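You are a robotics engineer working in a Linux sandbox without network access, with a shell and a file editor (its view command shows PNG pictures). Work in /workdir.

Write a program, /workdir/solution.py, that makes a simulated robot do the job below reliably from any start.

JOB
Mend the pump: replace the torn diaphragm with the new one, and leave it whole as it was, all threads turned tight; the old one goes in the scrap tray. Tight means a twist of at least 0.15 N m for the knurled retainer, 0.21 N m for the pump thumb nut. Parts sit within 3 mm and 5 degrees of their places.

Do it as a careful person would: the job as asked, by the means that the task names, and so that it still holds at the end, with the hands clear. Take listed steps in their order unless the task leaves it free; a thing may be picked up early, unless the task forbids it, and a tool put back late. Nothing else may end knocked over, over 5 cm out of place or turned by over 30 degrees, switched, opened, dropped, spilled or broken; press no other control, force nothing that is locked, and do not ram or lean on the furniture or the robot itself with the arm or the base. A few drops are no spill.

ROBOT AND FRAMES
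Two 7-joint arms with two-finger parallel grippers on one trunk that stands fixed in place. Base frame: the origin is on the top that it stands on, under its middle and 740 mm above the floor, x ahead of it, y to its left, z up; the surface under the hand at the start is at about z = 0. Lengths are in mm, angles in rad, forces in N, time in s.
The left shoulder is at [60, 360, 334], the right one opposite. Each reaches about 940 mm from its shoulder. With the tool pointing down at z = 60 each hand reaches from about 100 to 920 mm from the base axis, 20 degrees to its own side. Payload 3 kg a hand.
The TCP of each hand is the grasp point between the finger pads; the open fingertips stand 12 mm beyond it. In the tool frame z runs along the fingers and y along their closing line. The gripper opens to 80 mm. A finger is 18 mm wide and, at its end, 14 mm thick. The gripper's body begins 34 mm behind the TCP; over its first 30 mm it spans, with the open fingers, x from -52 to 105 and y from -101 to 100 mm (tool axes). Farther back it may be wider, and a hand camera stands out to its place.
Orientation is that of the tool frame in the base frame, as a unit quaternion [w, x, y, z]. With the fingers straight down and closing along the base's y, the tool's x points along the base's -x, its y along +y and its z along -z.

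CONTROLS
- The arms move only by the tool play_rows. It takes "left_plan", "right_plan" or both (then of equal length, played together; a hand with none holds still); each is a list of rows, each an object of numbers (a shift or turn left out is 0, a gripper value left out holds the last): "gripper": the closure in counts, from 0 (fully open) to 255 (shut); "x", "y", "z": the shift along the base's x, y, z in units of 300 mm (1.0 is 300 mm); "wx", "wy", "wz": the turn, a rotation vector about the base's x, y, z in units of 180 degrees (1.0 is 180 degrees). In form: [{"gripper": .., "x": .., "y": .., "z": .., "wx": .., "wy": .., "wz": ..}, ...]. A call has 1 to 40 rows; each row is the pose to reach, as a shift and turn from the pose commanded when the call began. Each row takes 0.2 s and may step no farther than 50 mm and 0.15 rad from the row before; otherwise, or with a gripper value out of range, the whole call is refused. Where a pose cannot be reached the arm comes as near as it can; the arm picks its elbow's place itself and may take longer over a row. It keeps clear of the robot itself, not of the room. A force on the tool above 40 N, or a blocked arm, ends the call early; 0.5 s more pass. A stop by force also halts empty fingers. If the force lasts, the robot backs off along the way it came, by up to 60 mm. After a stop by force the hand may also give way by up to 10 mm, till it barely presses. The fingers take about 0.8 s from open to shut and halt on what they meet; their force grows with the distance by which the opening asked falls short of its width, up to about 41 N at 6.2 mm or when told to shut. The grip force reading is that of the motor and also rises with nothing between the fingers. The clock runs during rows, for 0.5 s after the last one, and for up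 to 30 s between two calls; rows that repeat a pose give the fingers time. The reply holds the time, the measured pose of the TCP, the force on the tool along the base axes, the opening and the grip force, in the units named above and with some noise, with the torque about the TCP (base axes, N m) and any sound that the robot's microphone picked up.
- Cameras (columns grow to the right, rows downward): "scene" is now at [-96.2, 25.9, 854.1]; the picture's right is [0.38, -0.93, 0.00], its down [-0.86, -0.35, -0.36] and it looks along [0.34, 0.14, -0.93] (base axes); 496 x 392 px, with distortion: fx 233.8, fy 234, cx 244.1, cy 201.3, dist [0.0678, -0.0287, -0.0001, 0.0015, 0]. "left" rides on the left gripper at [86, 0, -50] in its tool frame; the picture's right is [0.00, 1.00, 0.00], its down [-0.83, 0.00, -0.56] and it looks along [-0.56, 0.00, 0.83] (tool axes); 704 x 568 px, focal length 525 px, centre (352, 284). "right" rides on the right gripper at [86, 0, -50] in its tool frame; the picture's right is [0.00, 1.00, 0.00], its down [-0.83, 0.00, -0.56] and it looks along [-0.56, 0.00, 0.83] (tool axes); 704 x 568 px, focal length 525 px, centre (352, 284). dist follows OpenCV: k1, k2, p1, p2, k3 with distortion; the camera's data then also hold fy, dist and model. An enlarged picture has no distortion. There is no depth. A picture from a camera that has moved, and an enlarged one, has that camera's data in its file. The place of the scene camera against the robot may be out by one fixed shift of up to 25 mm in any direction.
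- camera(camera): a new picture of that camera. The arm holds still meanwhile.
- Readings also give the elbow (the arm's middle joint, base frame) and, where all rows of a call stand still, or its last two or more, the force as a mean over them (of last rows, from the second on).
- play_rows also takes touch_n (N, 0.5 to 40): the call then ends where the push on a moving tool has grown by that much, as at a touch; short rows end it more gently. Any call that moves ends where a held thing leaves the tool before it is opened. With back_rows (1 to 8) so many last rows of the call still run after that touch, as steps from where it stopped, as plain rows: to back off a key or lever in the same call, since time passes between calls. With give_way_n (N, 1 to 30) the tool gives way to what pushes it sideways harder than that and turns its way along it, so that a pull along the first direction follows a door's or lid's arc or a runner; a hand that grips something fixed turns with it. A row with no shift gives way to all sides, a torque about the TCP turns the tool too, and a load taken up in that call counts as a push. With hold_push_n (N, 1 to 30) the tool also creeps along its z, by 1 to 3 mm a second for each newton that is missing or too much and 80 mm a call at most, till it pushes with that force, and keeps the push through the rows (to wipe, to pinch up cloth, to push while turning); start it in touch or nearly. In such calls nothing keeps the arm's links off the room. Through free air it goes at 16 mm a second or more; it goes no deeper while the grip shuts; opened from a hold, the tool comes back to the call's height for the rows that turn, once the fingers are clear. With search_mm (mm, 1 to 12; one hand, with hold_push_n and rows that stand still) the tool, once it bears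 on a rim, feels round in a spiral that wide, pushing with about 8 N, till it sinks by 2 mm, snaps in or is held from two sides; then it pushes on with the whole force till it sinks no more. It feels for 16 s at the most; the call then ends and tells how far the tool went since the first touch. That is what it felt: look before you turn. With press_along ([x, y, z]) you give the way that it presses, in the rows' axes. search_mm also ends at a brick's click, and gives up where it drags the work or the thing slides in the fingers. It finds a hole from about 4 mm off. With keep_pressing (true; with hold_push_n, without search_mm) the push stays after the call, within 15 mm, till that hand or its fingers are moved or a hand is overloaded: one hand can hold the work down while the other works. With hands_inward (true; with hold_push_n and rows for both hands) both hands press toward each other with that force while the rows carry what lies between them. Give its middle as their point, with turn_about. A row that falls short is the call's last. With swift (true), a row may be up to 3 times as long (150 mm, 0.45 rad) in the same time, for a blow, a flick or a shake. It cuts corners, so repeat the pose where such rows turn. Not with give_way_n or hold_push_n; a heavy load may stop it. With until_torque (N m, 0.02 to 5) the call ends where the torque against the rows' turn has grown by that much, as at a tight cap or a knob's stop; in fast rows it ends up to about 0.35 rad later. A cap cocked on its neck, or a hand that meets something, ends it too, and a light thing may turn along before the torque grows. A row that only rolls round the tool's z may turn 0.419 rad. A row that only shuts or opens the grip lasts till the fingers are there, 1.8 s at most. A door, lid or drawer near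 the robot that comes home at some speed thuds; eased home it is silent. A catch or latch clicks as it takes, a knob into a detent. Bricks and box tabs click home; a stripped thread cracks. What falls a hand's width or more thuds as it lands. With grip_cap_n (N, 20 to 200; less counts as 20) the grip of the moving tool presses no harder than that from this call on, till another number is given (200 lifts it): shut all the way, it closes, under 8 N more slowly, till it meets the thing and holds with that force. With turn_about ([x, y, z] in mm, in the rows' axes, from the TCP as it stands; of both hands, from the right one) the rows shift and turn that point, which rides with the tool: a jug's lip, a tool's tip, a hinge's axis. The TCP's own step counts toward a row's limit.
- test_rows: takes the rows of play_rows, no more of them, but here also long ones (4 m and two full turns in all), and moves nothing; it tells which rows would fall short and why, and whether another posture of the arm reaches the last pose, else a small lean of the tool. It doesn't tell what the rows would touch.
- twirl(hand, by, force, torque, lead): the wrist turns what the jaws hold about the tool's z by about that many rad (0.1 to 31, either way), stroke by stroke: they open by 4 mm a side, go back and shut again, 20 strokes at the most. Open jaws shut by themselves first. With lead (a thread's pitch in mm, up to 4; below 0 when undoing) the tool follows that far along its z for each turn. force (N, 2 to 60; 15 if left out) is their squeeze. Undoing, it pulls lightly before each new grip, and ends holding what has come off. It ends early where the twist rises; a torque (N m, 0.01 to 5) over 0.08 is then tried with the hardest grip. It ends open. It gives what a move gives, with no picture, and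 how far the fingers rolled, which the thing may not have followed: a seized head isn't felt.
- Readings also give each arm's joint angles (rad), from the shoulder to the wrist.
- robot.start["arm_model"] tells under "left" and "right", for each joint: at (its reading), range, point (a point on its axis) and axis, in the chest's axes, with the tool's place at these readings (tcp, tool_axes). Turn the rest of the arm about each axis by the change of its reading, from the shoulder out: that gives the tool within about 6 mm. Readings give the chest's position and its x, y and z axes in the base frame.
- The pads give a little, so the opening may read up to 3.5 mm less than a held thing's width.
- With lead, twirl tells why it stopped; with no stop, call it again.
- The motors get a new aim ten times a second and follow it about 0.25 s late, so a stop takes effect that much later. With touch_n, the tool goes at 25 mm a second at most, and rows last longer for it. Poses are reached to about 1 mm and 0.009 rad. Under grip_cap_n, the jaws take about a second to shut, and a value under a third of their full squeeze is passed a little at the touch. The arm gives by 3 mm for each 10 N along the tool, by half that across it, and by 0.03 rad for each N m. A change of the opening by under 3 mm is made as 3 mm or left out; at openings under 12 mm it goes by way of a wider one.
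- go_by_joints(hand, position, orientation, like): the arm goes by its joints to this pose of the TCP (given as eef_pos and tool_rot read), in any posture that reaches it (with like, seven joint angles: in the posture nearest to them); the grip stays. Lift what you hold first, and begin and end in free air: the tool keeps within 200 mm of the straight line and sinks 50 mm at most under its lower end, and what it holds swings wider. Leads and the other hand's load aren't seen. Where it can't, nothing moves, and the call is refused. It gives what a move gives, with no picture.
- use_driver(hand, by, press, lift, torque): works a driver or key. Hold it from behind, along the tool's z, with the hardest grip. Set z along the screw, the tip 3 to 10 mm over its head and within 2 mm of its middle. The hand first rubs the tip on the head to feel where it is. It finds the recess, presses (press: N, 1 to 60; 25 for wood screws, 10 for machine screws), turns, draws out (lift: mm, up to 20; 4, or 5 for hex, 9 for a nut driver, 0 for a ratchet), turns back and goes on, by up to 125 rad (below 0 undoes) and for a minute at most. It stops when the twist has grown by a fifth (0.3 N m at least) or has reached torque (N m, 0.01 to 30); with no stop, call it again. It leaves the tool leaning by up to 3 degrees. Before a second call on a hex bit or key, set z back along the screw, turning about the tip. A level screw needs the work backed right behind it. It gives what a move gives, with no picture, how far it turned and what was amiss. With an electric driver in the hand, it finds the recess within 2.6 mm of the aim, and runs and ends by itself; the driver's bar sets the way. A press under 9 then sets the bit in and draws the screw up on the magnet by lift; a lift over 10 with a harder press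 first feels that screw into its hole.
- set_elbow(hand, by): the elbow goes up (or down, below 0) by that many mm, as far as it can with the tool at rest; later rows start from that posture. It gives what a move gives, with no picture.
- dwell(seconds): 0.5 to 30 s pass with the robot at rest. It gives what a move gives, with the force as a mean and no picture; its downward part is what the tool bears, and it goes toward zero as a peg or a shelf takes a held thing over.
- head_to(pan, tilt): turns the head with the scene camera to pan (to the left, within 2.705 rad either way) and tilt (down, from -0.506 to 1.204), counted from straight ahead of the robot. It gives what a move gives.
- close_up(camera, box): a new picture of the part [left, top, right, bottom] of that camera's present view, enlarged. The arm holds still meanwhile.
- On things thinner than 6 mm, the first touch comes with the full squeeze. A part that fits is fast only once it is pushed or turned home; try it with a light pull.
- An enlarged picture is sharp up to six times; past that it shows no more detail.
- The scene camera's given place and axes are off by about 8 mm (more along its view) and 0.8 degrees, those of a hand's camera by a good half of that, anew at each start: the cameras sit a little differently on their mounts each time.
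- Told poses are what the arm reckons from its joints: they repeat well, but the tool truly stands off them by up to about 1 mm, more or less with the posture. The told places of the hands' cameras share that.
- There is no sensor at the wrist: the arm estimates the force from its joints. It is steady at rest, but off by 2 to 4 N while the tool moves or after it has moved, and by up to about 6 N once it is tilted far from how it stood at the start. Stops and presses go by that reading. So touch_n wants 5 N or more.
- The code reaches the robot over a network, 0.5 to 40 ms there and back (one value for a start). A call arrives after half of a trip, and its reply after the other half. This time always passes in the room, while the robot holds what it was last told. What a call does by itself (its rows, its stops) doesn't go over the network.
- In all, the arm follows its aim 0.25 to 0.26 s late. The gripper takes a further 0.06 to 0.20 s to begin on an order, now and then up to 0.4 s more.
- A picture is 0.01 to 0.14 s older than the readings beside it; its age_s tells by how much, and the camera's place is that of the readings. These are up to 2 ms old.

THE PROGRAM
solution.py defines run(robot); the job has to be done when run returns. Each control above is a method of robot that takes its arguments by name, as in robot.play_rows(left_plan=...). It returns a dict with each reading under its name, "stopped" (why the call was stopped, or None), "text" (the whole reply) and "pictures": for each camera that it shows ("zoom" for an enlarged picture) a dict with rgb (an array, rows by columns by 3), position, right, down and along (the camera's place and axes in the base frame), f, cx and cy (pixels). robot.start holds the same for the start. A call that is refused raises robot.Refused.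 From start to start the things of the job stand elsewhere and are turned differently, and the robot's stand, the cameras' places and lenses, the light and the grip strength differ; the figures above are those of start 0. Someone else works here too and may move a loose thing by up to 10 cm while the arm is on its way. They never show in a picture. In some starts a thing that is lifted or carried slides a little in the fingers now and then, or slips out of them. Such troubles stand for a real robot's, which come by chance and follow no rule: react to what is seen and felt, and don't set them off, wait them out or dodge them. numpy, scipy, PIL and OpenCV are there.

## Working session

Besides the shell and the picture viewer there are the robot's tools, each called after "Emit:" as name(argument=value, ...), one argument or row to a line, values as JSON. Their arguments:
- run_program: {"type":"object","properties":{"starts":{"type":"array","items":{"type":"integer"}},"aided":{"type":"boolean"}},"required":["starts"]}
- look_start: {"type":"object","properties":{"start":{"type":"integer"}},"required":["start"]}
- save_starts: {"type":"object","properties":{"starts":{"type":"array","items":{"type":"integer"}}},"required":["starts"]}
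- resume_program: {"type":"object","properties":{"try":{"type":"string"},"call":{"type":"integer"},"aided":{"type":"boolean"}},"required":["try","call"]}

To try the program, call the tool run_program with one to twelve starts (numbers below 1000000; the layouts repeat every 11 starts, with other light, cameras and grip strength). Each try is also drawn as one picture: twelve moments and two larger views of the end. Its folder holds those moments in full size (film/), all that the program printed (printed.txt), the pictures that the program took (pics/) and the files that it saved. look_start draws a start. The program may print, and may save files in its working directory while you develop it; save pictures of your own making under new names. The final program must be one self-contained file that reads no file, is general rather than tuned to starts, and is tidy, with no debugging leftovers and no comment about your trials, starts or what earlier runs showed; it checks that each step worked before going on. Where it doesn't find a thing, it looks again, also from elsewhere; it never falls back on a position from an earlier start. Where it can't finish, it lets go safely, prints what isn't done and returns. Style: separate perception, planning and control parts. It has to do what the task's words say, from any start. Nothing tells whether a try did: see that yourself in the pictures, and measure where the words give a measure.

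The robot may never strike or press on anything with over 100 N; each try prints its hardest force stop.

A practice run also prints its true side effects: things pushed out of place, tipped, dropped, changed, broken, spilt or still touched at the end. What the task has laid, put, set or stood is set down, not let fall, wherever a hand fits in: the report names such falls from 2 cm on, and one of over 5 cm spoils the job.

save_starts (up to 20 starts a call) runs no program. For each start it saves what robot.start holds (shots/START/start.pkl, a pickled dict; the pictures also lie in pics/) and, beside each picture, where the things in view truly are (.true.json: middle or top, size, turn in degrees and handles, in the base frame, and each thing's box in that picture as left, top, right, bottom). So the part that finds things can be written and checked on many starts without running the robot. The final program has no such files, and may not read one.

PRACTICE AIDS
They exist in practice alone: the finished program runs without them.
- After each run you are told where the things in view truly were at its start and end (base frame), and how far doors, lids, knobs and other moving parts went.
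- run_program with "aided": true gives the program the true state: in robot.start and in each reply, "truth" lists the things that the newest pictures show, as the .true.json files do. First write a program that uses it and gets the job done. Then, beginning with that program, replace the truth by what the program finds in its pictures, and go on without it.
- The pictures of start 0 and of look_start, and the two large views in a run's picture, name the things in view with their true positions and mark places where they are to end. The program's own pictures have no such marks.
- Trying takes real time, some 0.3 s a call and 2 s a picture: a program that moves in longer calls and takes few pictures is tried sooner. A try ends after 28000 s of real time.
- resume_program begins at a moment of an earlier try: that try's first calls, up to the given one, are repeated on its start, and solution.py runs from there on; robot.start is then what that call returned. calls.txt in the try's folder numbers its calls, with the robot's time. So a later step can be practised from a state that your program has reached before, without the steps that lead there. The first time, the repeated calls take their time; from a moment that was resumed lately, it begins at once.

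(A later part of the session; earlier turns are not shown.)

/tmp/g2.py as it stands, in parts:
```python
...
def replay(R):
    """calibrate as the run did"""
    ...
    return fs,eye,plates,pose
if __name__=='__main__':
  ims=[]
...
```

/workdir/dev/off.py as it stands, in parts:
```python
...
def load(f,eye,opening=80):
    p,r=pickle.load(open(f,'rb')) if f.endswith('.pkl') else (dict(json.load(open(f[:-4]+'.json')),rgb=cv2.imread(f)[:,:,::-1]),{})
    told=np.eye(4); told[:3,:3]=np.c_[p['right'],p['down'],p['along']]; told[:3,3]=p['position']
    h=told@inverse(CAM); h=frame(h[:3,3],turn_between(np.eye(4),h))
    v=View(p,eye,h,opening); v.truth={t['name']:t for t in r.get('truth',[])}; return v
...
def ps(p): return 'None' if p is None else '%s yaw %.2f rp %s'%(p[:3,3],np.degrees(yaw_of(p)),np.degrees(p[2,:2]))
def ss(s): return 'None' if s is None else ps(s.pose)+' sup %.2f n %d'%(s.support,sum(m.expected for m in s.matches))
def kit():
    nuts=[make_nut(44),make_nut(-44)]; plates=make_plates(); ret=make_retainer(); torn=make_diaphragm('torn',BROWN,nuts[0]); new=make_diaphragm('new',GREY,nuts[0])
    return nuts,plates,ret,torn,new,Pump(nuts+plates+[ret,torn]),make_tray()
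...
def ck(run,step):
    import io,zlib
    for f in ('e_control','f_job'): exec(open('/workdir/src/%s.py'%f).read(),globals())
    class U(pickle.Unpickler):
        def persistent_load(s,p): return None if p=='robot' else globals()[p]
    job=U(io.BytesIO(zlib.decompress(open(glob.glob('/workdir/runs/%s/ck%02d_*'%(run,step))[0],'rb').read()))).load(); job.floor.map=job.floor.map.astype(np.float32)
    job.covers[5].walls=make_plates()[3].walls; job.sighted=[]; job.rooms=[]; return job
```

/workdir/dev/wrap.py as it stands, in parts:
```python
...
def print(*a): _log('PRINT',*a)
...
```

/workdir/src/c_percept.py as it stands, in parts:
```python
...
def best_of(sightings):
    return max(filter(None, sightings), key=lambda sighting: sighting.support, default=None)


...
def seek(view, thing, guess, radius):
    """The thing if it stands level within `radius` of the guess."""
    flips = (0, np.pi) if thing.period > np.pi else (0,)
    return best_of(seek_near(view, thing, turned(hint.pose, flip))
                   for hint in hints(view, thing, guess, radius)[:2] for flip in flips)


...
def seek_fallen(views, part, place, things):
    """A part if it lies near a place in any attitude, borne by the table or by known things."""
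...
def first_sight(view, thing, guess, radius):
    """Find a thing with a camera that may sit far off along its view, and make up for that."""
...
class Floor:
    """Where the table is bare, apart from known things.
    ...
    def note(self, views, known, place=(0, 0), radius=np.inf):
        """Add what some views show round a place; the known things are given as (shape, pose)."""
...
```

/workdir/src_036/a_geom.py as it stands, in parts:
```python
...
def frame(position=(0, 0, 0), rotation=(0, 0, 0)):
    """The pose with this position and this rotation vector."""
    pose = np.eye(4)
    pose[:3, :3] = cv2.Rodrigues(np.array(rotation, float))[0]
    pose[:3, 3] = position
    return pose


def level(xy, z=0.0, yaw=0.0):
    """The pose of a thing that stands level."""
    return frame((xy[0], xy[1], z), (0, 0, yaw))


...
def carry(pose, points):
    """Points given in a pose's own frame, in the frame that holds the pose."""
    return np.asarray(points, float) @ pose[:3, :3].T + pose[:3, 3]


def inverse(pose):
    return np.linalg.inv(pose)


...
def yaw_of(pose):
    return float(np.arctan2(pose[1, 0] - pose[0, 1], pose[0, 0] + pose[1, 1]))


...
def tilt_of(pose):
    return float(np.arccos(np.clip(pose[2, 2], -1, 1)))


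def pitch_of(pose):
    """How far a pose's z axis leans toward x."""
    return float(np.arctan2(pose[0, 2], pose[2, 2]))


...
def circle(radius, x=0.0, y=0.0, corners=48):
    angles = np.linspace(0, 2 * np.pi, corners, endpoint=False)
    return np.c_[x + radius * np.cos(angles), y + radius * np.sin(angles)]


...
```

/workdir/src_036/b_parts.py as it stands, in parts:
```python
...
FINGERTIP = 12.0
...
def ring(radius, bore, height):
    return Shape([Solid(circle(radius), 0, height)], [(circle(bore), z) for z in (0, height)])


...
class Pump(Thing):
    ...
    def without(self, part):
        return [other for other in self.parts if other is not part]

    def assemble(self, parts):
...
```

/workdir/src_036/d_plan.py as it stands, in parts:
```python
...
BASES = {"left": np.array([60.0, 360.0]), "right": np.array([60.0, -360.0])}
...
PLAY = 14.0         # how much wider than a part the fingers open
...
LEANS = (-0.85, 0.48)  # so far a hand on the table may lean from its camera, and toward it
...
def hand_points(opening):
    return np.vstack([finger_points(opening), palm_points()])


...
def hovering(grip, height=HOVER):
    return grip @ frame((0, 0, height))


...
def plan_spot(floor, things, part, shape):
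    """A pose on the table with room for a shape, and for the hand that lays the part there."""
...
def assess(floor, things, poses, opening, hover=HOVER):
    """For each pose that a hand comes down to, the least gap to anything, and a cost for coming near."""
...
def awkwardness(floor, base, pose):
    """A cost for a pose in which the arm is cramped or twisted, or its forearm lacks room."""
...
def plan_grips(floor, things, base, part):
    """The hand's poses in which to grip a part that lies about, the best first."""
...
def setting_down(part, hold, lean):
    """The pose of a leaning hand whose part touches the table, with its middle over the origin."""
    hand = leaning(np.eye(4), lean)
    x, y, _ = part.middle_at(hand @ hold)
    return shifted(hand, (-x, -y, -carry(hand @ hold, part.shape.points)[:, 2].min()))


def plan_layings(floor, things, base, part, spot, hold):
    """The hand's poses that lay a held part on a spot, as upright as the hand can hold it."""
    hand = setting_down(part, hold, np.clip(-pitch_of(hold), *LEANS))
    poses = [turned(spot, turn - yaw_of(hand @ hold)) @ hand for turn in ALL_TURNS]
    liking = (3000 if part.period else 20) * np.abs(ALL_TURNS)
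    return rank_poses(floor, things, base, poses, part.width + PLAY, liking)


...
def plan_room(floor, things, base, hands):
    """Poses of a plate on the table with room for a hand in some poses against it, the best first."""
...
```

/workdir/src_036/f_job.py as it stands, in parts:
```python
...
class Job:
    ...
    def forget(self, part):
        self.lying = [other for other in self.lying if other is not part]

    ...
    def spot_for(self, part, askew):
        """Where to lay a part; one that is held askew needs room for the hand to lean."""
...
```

```bash
cd /workdir && sed -n '/^class Floor/,$p' src/c_percept.py; cat > /tmp/h1.py <<'EOF'
exec(open('/tmp/g2.py').read().split("if __name__")[0])
R='036_start101'
fs,eye,plates,pose=replay(R)
nuts,_,ret,torn,new,pump,tray=kit()
sv=[load(f,eye) for f in fs[2:5]]
home=first_sight(sv[2],pump,level((180,220),0,-1.57),160).pose
tray.pose=best_of(seek(v,tray,level((160,-110)),120) for v in sv[1:]).pose
floor=Floor(); floor.note(sv,[(pump.shape,home),(tray.shape,tray.pose)])
pump.assemble([torn]); pump.pose=pose
print(ps(pose),ps(tray.pose))
nuts[0].pose=level((376,-170)); nuts[1].pose=level((455,-110)); z=0
for p in plates: p.pose=level((507,-170),z,-1.57); z+=p.shape.top
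things=[pump,tray]+nuts+plates
ret.pose=level((262,9))
s=seek_fallen([load(fs[i],eye) for i in (27,28,29)],ret,np.array([262.,9]),things); print(ss(s))
ret.pose=s.pose; ret.astray=True
pickle.dump((floor,things,ret),open('/tmp/h1.pkl','wb'))
EOF
python3 /tmp/h1.py
```

```text
class Floor:
    """Where the table is bare, apart from known things.

    Whatever else stands on it, or is hidden, counts as `TALLEST` high.
    """
    TALLEST, WALLS = 280.0, np.array([740.0, 875.0])
    CELL, CORNER = 2.5, np.array([-100.0, -600.0])

    def __init__(self):
        self.map = np.full((560, 400), -250.0, np.float32)

    def note(self, views, known, place=(0, 0), radius=np.inf):
        """Add what some views show round a place; the known things are given as (shape, pose)."""
        cells = np.dstack(np.indices(self.map.shape)[::-1]) * self.CELL + self.CORNER
        ground = np.dstack([cells, np.zeros(self.map.shape)])
        bare, near = (self.map > 0).astype(np.uint8), np.linalg.norm(cells - place, axis=2) < radius
        for view in views:
            bare |= view.sample(self._bare(view, known), view.project(ground)) & near
        bare = cv2.morphologyEx(bare, cv2.MORPH_OPEN, np.ones((5, 5)))
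        inside, outside = (cv2.distanceTransform(m, cv2.DIST_L2, 5) for m in (bare, 1 - bare))
        self.map = self.CELL * np.clip(inside - outside, -100, 100)

    @staticmethod
    def _bare(view, known):
        bare = view.eye.has(TABLE, cv2.GaussianBlur(view.rgb, (0, 0), 1.5)).astype(np.uint8)
        for shape, pose in known:
            for solid in shape.solids:
                view.paint(bare, carry(pose, solid.corners()), 1, grown=12)
        return cv2.morphologyEx(bare, cv2.MORPH_CLOSE, np.ones((7, 7))) & view.open

    def gaps(self, points, taper=0.0):
        """How far each point is from the walls and from everything unknown.

        With a `taper`, unknown things are taken to narrow from a hand's width up.
        """
        beside = View.sample(self.map, (points[..., :2] - self.CORNER) / self.CELL)
        beside = beside + taper * np.maximum(points[..., 2] - 100, 0)
        return np.minimum(np.maximum(beside, points[..., 2] - self.TALLEST),
                          (self.WALLS - points[..., :2]).min(-1))


[261.14  10.34   0.  ] yaw -52.67 rp [0. 0.] [ 132.52 -132.67    0.  ] yaw -28.98 rp [0. 0.]
[258.19 -13.64  91.39] yaw 75.07 rp [-55.   0.] sup 0.38 n 298
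```

```bash
cd /workdir && cat > /tmp/h2.py <<'EOF'
exec(open('/workdir/dev/off.py').read())
floor,things,ret=pickle.load(open('/tmp/h1.pkl','rb'))
base=BASES['right']
grips=plan_grips(floor,things,base,ret)
for g in grips[:4]: print('grip',ps(g),'tilt',np.degrees(tilt_of(g)).round())
for g in grips[:1]:
    hold=inverse(g)@ret.pose
    lean=pitch_of(hold); hold=frame(hold[:3,3]*(1,0,1),(0,lean,0)); print('hold',hold[:3,3],np.degrees(lean))
    spot=plan_spot(floor,things,ret,ring(75,4,25)); print('spot',ps(spot))
    poses=plan_layings(floor,things,base,ret,spot,hold)
    gaps,costs=assess(floor,things,poses,40)
    for p,gp,c in list(zip(poses,gaps,costs))[:8]: print(ps(p),'gap %.0f cost %.0f awk %.0f'%(gp,c,awkwardness(floor,base,p)), 'wrist',carry(p,(0,0,210)).round())
im=np.clip(128+floor.map*3,0,255).astype(np.uint8); im=cv2.cvtColor(im,cv2.COLOR_GRAY2BGR); im[np.abs(floor.map)<3]=(0,0,255)
def px(p): return tuple(((np.array(p[:2])-floor.CORNER)/floor.CELL).round().astype(int).tolist())
for t in things:
    for p in carry(t.pose,t.shape.points[::3]): cv2.circle(im,px(p),0,(255,0,0))
for p in carry(poses[0],hand_points(40)): cv2.circle(im,px(p),1,(0,160,0))
cv2.imwrite('/tmp/a.png',cv2.resize(im[:360][::-1],None,fx=2.5,fy=2.5))
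EOF
python3 /tmp/h2.py
```

```text
grip [259.8   -7.62  97.21] yaw -22.50 rp [0. 0.] tilt 0.0
grip [259.8   -7.62  97.21] yaw -45.00 rp [0. 0.] tilt 0.0
grip [259.8   -7.62 101.21] yaw -45.00 rp [0. 0.] tilt 0.0
grip [259.8   -7.62 101.21] yaw 135.00 rp [0. 0.] tilt 0.0
hold [ 0.82 -0.   -5.82] -24.270508026830893
spot [600. -70.   0.] yaw -89.95 rp [0. 0.]
[600.   -71.64   5.65] yaw -89.95 rp [-23.55   0.  ] gap -1 cost 6115 awk 0 wrist [ 600. -158.  197.]
```

View /tmp/a.png

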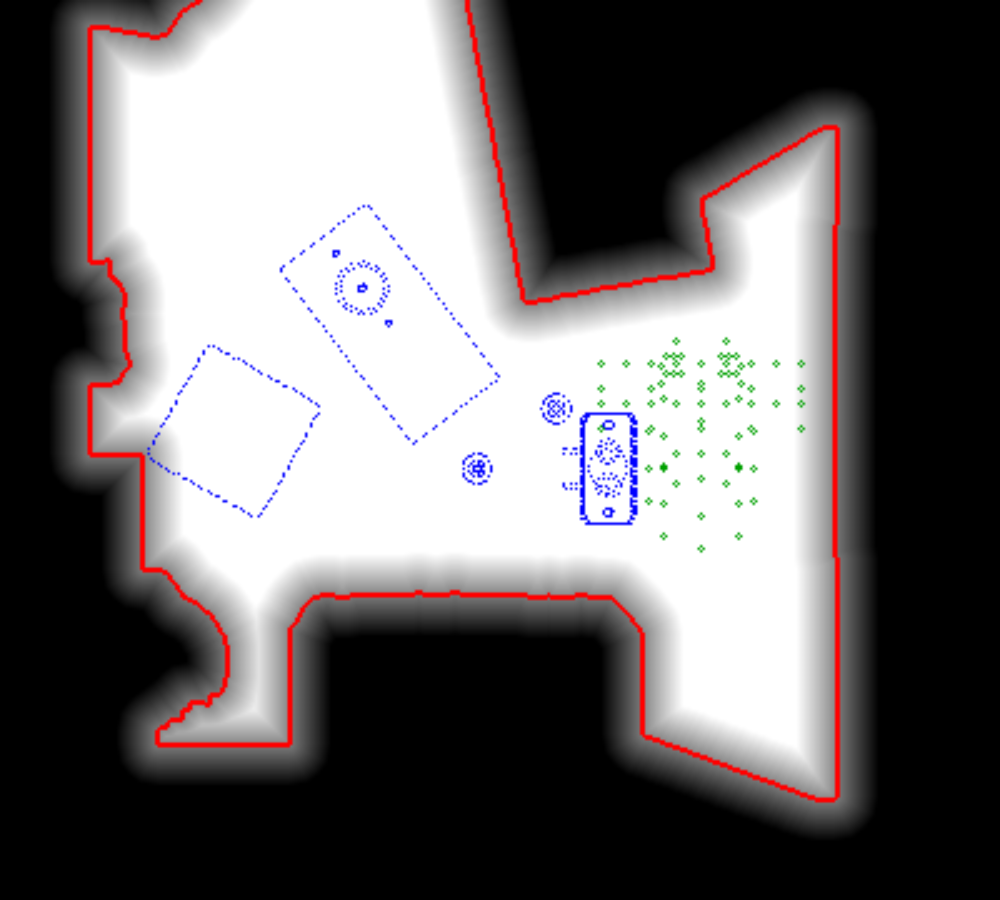

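```bash
cd /workdir && python3 - <<'EOF'
import glob,re,collections
d=collections.defaultdict(list)
for f in sorted(glob.glob('runs/*/ck07_*')):
    R=f.split('/')[1]; n=int(R.split('start')[1]); 
    if R[:3]>='028': d[n%11].append(R)
for k in sorted(d): print(k,d[k])
EOF
cat dev/mock2.py | head -80
```

```text
0 ['029_start55', '031_start66', '034_start77', '035_start88', '035_start99']
1 ['029_start56', '031_start67', '034_start78', '035_start89']
2 ['029_start57', '031_start68', '034_start79', '035_start90']
3 ['031_start69', '034_start80', '035_start91']
4 ['029_start59', '031_start70', '034_start81', '035_start92']
5 ['031_start71', '034_start82', '035_start93']
6 ['031_start72', '034_start83', '035_start94']
7 ['029_start62', '031_start73', '034_start84', '035_start95']
8 ['029_start52', '031_start74', '034_start85', '035_start96']
9 ['029_start53', '031_start64', '031_start75', '034_start86', '035_start97']
10 ['029_start54', '031_start65', '034_start76', '034_start87', '035_start98']
import glob,pickle,time,sys
exec(''.join(open(f).read() for f in sorted(glob.glob('/workdir/src/*.py'))))
W=pickle.load(open('/workdir/dev/worlds.pkl','rb')); K=int(sys.argv[1]) if len(sys.argv)>1 else 3
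mount,table,PP,TP,d,T=W[K]
class Robot:
    class Refused(Exception): pass
    def __init__(s):
        s.start=pickle.load(open('/workdir/shots/%d/start.pkl'%K,'rb')); s.t=0; s.n=0
        s.P={h:frame(s.start[h+'_eef_pos'],Rotation.from_quat(np.roll(s.start[h+'_tool_rot'],-1)).as_rotvec()) for h in('left','right')}; s.w={'left':80,'right':80}; s.tw=0
    def rep(s,stop=None):
        r={'stopped':stop,'text':'every row is in reach','t':s.t}
        for h,P in s.P.items():
            H=P@Arm.TOOL; az=bearing(place_of(H)-BASES[h]); q=wrapped((az-yaw_of(H)+np.pi)*(1 if h=='right' else -1),-0.785)
            r.update({h+'_eef_pos':P[:3,3].tolist(),h+'_tool_rot':np.roll(Rotation.from_matrix(P[:3,:3]).as_quat(),1).tolist(),h+'_opening':s.w[h],h+'_torque':[0,0,s.tw],h+'_joint angles':[0]*6+[q]})
        return r
    def play_rows(s,**k):
        h='left' if 'left_plan' in k else 'right'; rows=k[h+'_plan']; assert 1<=len(rows)<=40,len(rows); P0=prev=s.P[h]; s.n+=1
        if 'until_torque' in k:
            s.tq=getattr(s,'tq',0)+1
            if s.tq%8>4: s.t+=1; return s.rep('as asked: torque')
        for r in rows:
            P=np.eye(4); P[:3,3]=P0[:3,3]+300*np.array([r.get(a,0) for a in'xyz']); P[:3,:3]=cv2.Rodrigues(np.pi*np.array([r.get(a,0.) for a in('wx','wy','wz')]))[0]@P0[:3,:3]
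            w=turn_between(prev,P); a=np.linalg.norm(w); dd=distance(P[:3,3],prev[:3,3]); assert dd<=50,dd
            assert a<=0.15 or (a<0.419 and np.hypot(*w[:2])<0.01 and dd<1),(w,dd)
            prev=P; s.t+=0.2
            if 'gripper' in r: s.w[h]=80*(1-r['gripper']/255)
        s.tw=0.3 if 'until_torque' in k else 0
        s.P[h]=P; s.t+=0.5; return s.rep()
    def test_rows(s,**k): assert len(list(k.values())[0])<=40; return s.rep()
    def go_by_joints(s,hand,position,orientation,like): s.P[hand]=frame(position,Rotation.from_quat(np.roll(orientation,-1)).as_rotvec()); s.t+=2; return s.rep()
    def camera(s,camera):
        s.pics=getattr(s,'pics',0)+1; p,_=pickle.load(open(d+'/survey%s.pkl'%'AB'[s.pics%2==0],'rb')); return {'pictures':{camera:p}}
def seek_near(view,thing,guess,radius=12): return Sighting(guess,1,[])
def seek(view,thing,guess,radius,avoid=()): return Sighting(TP if thing.name=='scrap tray' else guess,1,None)
def first_sight(view,thing,guess,radius): view.eye.mount=mount; return Sighting(PP if thing.name=='pump' else level((200,490),20),1,None)
def calibrate(s,thing,h): return thing.pose
def confirm(*a): return True
def in_hand(view,p,hold): return hold
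def is_upside_down(*a): return False
def seek_fallen(v,p,pl,t): return Sighting(p.pose,1,[])
Job.find.__defaults__=((),seek)
Arm.expect_width=lambda s,w,m=0:None; Arm._check_hold=lambda s:None
def lower(s,g,touch=7):
    h=g[2,3]
    f=sys._getframe(1); n=f.f_code.co_name
    z={'descend':h,'scrap':h,'slip_on':h,'start':h+4,'push_home':h+5,'lay':f.f_locals.get('pose',np.eye(4))[2,3]}[n]
    s.move([at_height(g,z)],2.0); return z>h
Arm.lower=lower
Arm.pulls_free=lambda s: sys._getframe(1).f_code.co_name=='undo' and sys._getframe(1).f_locals['thread'].turns<0.1

rng=np.random.default_rng(int(sys.argv[2]))
def seek_fallen(v,p,pl,t):
    pose=leaning(level(pl,0,yaw_of(p.pose)),0)
    if p.name=='torn diaphragm': pose=level(place_of(job.tray.pose)+(10,5),4)
    return Sighting(pose,rng.choice([0.3,0.55,0.7,0.9]) if t else 0.9,[Match(x,None,None,None,1) for x in v])
def on_pump(view,pump,part,seated): return part in pump.parts
_done=set()
def _ch(s):
    if s.held and (id(s.held),s.side,len(job.lying)) not in _done and s.aim[2,3]>50 and (s.aim[1,3]<-40 or s.side=='left') and rng.random()<0.4:
        _done.add((id(s.held),s.side,len(job.lying))); part,s.held=s.held,None
        part.pose,part.dropped=level(place_of(s.pose),0,yaw_of(s.pose@s.hold)),True
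        raise Trouble('slip '+part.name)
Arm._check_hold=_ch
_f=[0]
def is_upside_down(*a): _f[0]+=1; return _f[0]==1
_sh=Job.shove
def shove(s,*a): print('SHOVE'); _sh(s,*a)
Job.shove=shove
R=Robot(); job=Job(R)
for name,step in job.steps():
    t=time.time(); step(); print('%-45s t %.0f calls %d cpu %.1f'%(name,R.t,R.n,time.time()-t),np.round(job.right.aim[:3,3]))
job.finish(); print(R.t,R.pics)
```

```bash
cd /workdir && cat > /tmp/h3.py <<'EOF'
exec(open('/workdir/dev/off.py').read())
runs=['035_start88','035_start89','035_start90','035_start91','035_start92','035_start93','035_start94','035_start95','035_start96','035_start97','035_start98']
base=BASES['right']
for R in runs[int(sys.argv[1])::2]:
  for step,pi in ((7,6),(8,7)):
    job=ck(R,step); part=(job.covers+[job.torn])[pi]
    if step==8: part=job.covers[5]; job.forget(part)
    job.pump.assemble(job.pump.without(part))
    out=[]
    for pitch in (0.45,0.85,1.4,-0.48,-1.4):
        if part.period and abs(pitch)>0.5: continue
        hold=frame(rotation=(0,pitch,0))@frame((0,0,-part.grip))
        things=job.things()
        spot=job.spot_for(part,True)
        poses=plan_layings(job.floor,job.things(spot),base,part,spot,hold)
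        g0=assess(job.floor,things,poses[:1],part.width+PLAY)[0][0]
        hand=setting_down(part,hold,np.clip(-pitch_of(hold),*LEANS))
        t0=time.time()
        spots=plan_room(job.floor,things,base,[hand,hovering(hand),frame((0,0,max(part.grip,FINGERTIP)))]); dt=time.time()-t0
        P=[s@hand for s in spots]
        g1=assess(job.floor,things,P[:3],part.width+PLAY)[0]
        out.append('p%.2f old %s g%.0f a%.0f | new %s y%.0f g%s a%.0f'%(pitch,spot[:2,3],g0,awkwardness(job.floor,base,poses[0]),spots[0][:2,3],np.degrees(yaw_of(spots[0])),g1.round(),awkwardness(job.floor,base,P[0])))
    print(R,part.name,'%.1fs'%dt); print('    '+'\n    '.join(out),flush=True)
EOF
(python3 /tmp/h3.py 0 > /tmp/o0.txt 2>&1 & python3 /tmp/h3.py 1 > /tmp/o1.txt 2>&1; wait); cat /tmp/o0.txt /tmp/o1.txt
```

```text
035_start88 retainer 3.8s
    p0.45 old [ 568. -160.] g-0 a1733 | new [ 600. -130.] y90 g[10. 18. 27.] a293
    p0.85 old [ 568. -160.] g-4 a2020 | new [ 330. -130.] y-45 g[-4.  5. 17.] a0
    p1.40 old [ 568. -160.] g-1 a2458 | new [ 600. -110.] y105 g[ 5. -4. 18.] a147
    p-0.48 old [ 568. -160.] g-3 a12630 | new [ 640. -130.] y-165 g[14.  9. 22.] a0
    p-1.40 old [ 568. -160.] g-3 a0 | new [ 650. -140.] y-165 g[28. 10. 30.] a0
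035_start88 chamber plate 3.6s
    p0.45 old [ 584. -110.] g19 a45 | new [ 620. -110.] y45 g[17.  9. 17.] a256
    p-0.48 old [ 584. -110.] g8 a0 | new [ 630. -120.] y-165 g[4. 4. 2.] a10
035_start90 retainer 3.7s
    p0.45 old [600. -70.] g10 a207 | new [ 610. -110.] y45 g[9. 4. 9.] a251
    p0.85 old [600. -70.] g1 a8941 | new [ 620. -220.] y-45 g[-9.  1. -8.] a5302
    p1.40 old [600. -70.] g6 a8169 | new [ 620. -220.] y-45 g[-2. -2. -5.] a6080
    p-0.48 old [600. -70.] g4 a0 | new [600. -90.] y-105 g[4. 4. 3.] a0
    p-1.40 old [600. -70.] g12 a0 | new [ 600. -100.] y-105 g[3. 4. 3.] a0
035_start90 chamber plate 3.7s
    p0.45 old [600. -70.] g13 a207 | new [ 600. -170.] y90 g[5. 4. 2.] a245
    p-0.48 old [600. -70.] g11 a0 | new [ 600. -130.] y-90 g[4. 3. 1.] a0
035_start92 retainer 3.9s
    p0.45 old [ 544. -170.] g15 a0 | new [ 600. -180.] y90 g[37. 19. 29.] a234
    p0.85 old [ 544. -170.] g-4 a176012 | new [ 600. -150.] y105 g[ 5. 17. 18.] a111
    p1.40 old [ 544. -170.] g2 a169967 | new [ 600. -150.] y105 g[ 6. 17. 17.] a115
    p-0.48 old [ 544. -170.] g15 a0 | new [ 650. -190.] y180 g[50. 53. 34.] a0
    p-1.40 old [ 544. -170.] g17 a0 | new [ 650. -190.] y180 g[51. 48. 40.] a0
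035_start92 chamber plate 3.7s
    p0.45 old [ 576. -210.] g8 a631 | new [ 610. -180.] y90 g[ 5.  5. 20.] a230
    p-0.48 old [ 576. -210.] g11 a0 | new [ 650. -190.] y-165 g[ 9.  2. 10.] a0
035_start94 retainer 3.8s
    p0.45 old [ 536. -120.] g26 a1 | new [ 500. -160.] y165 g[27. 25. 19.] a0
    p0.85 old [ 536. -120.] g11 a95 | new [ 590. -140.] y105 g[13. 25.  2.] a122
    p1.40 old [ 536. -120.] g17 a99 | new [ 590. -140.] y105 g[16. 31.  5.] a126
    p-0.48 old [ 536. -120.] g12 a0 | new [ 650. -170.] y180 g[53. 35. 39.] a0
    p-1.40 old [ 536. -120.] g12 a0 | new [ 640. -190.] y180 g[55. 37. 50.] a0
035_start94 chamber plate 3.7s
    p0.45 old [ 512. -140.] g4 a1069 | new [ 500. -160.] y165 g[ 6. 18. 19.] a0
    p-0.48 old [ 512. -140.] g4 a0 | new [ 640. -170.] y180 g[32. 38. 48.] a0
035_start96 retainer 4.2s
    p0.45 old [ 448. -170.] g23 a0 | new [ 570. -160.] y-30 g[50. 29. 41.] a0
    p0.85 old [ 448. -170.] g-11 a0 | new [ 590. -120.] y105 g[15. 28. 33.] a138
    p1.40 old [ 448. -170.] g-1 a123937 | new [ 590. -120.] y105 g[16. 14. 27.] a142
    p-0.48 old [ 448. -170.] g23 a0 | new [ 550. -160.] y150 g[13. 36. 33.] a0
    p-1.40 old [ 448. -170.] g20 a0 | new [ 480. -150.] y0 g[34. 35. 28.] a0
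035_start96 chamber plate 3.8s
    p0.45 old [ 496. -110.] g4 a0 | new [ 500. -150.] y165 g[27. 49. 50.] a0
    p-0.48 old [ 496. -110.] g18 a0 | new [510. -90.] y-60 g[24. 26. 62.] a0
035_start98 retainer 4.0s
    p0.45 old [ 544. -100.] g23 a2 | new [ 570. -160.] y-15 g[32. 36. 47.] a0
    p0.85 old [ 544. -100.] g1 a107 | new [ 580. -120.] y105 g[20. 27.  1.] a142
    p1.40 old [ 544. -100.] g4 a110 | new [ 580. -120.] y105 g[20.  5. 27.] a146
    p-0.48 old [ 544. -100.] g12 a0 | new [ 610. -190.] y165 g[15. 18. 12.] a0
    p-1.40 old [ 544. -100.] g15 a0 | new [ 630. -160.] y165 g[37. 26. 44.] a0
035_start98 chamber plate 3.9s
    p0.45 old [ 552. -180.] g14 a468 | new [ 580. -170.] y-15 g[39. 44. 47.] a0
    p-0.48 old [ 552. -180.] g20 a0 | new [ 610. -170.] y165 g[16. 20. 14.] a0
035_start89 retainer 3.8s
    p0.45 old [ 512. -170.] g15 a0 | new [ 550. -150.] y-30 g[26. 39. 23.] a0
    p0.85 old [ 512. -170.] g-7 a0 | new [ 580. -110.] y105 g[25. 27.  2.] a151
    p1.40 old [ 512. -170.] g-0 a0 | new [ 580. -120.] y105 g[26. 27.  5.] a146
    p-0.48 old [ 512. -170.] g13 a0 | new [ 650. -150.] y180 g[53. 25. 32.] a0
    p-1.40 old [ 512. -170.] g19 a0 | new [ 630. -130.] y-150 g[47. 40. 27.] a0
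035_start89 chamber plate 3.6s
    p0.45 old [ 528. -120.] g4 a278 | new [ 570. -180.] y-30 g[31. 54. 30.] a0
    p-0.48 old [ 528. -120.] g13 a0 | new [ 620. -180.] y165 g[41. 30. 37.] a0
035_start91 retainer 3.7s
    p0.45 old [ 512. -170.] g9 a0 | new [ 600. -180.] y-15 g[34. 27. 38.] a0
    p0.85 old [ 512. -170.] g-13 a44959 | new [ 610. -190.] y-30 g[21. 11.  5.] a8607
    p1.40 old [ 512. -170.] g-9 a0 | new [ 610. -190.] y-30 g[26. 15.  4.] a9092
    p-0.48 old [ 512. -170.] g10 a0 | new [ 650. -170.] y180 g[52. 43. 28.] a0
    p-1.40 old [ 512. -170.] g10 a0 | new [ 620. -190.] y165 g[34. 24. 52.] a0
035_start91 chamber plate 3.7s
    p0.45 old [ 520. -150.] g0 a120 | new [ 600. -180.] y-15 g[34.  9. 25.] a0
    p-0.48 old [ 520. -150.] g-1 a0 | new [ 600. -160.] y-90 g[25. 43. 43.] a0
035_start93 retainer 3.8s
    p0.45 old [ 592. -180.] g25 a0 | new [ 600. -110.] y0 g[7. 7. 6.] a0
    p0.85 old [ 592. -180.] g1 a11436 | new [ 390. -130.] y-45 g[-2. -3.  1.] a0
    p1.40 old [ 592. -180.] g7 a9938 | new [ 390. -130.] y-45 g[0. 2. 3.] a0
    p-0.48 old [ 592. -180.] g1 a237 | new [ 650. -140.] y-165 g[16. 11. 10.] a0
    p-1.40 old [ 592. -180.] g10 a229 | new [ 630. -140.] y-165 g[ 8.  4. 17.] a0
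035_start93 chamber plate 3.6s
    p0.45 old [592. -20.] g11 a161 | new [ 590. -100.] y0 g[10.  9. 13.] a0
    p-0.48 old [592. -20.] g3 a0 | new [650. -80.] y180 g[9. 6. 9.] a0
035_start95 retainer 3.8s
    p0.45 old [ 536. -170.] g11 a0 | new [ 610. -180.] y90 g[29. 45. 25.] a230
    p0.85 old [ 536. -170.] g-1 a187078 | new [ 620. -220.] y-30 g[19.  2. -2.] a12959
    p1.40 old [ 536. -170.] g6 a180899 | new [ 610. -210.] y-30 g[16.  3. -3.] a12478
    p-0.48 old [ 536. -170.] g8 a0 | new [ 650. -200.] y180 g[46. 43. 34.] a57
    p-1.40 old [ 536. -170.] g13 a0 | new [ 650. -210.] y180 g[50. 46. 33.] a0
035_start95 chamber plate 3.6s
    p0.45 old [ 576. -200.] g15 a31 | new [ 610. -180.] y90 g[12.  9. 21.] a230
    p-0.48 old [ 576. -200.] g4 a0 | new [ 650. -190.] y-165 g[12.  3. 11.] a0
035_start97 retainer 4.2s
    p0.45 old [ 520. -170.] g14 a0 | new [ 500. -160.] y165 g[27. 40. 36.] a0
    p0.85 old [ 520. -170.] g-3 a272961 | new [ 600. -190.] y-30 g[21. 15.  2.] a9430
    p1.40 old [ 520. -170.] g2 a263861 | new [ 610. -200.] y-30 g[33. 16. 10.] a9475
    p-0.48 old [ 520. -170.] g11 a0 | new [ 650. -210.] y165 g[38. 55. 53.] a0
    p-1.40 old [ 520. -170.] g16 a0 | new [ 650. -170.] y-165 g[53. 54. 44.] a0
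035_start97 chamber plate 3.9s
    p0.45 old [ 536. -120.] g3 a2334 | new [ 600. -190.] y-15 g[17.  9. 17.] a11
    p-0.48 old [ 536. -120.] g18 a0 | new [ 600. -160.] y-90 g[12.  6. 12.] a0
```

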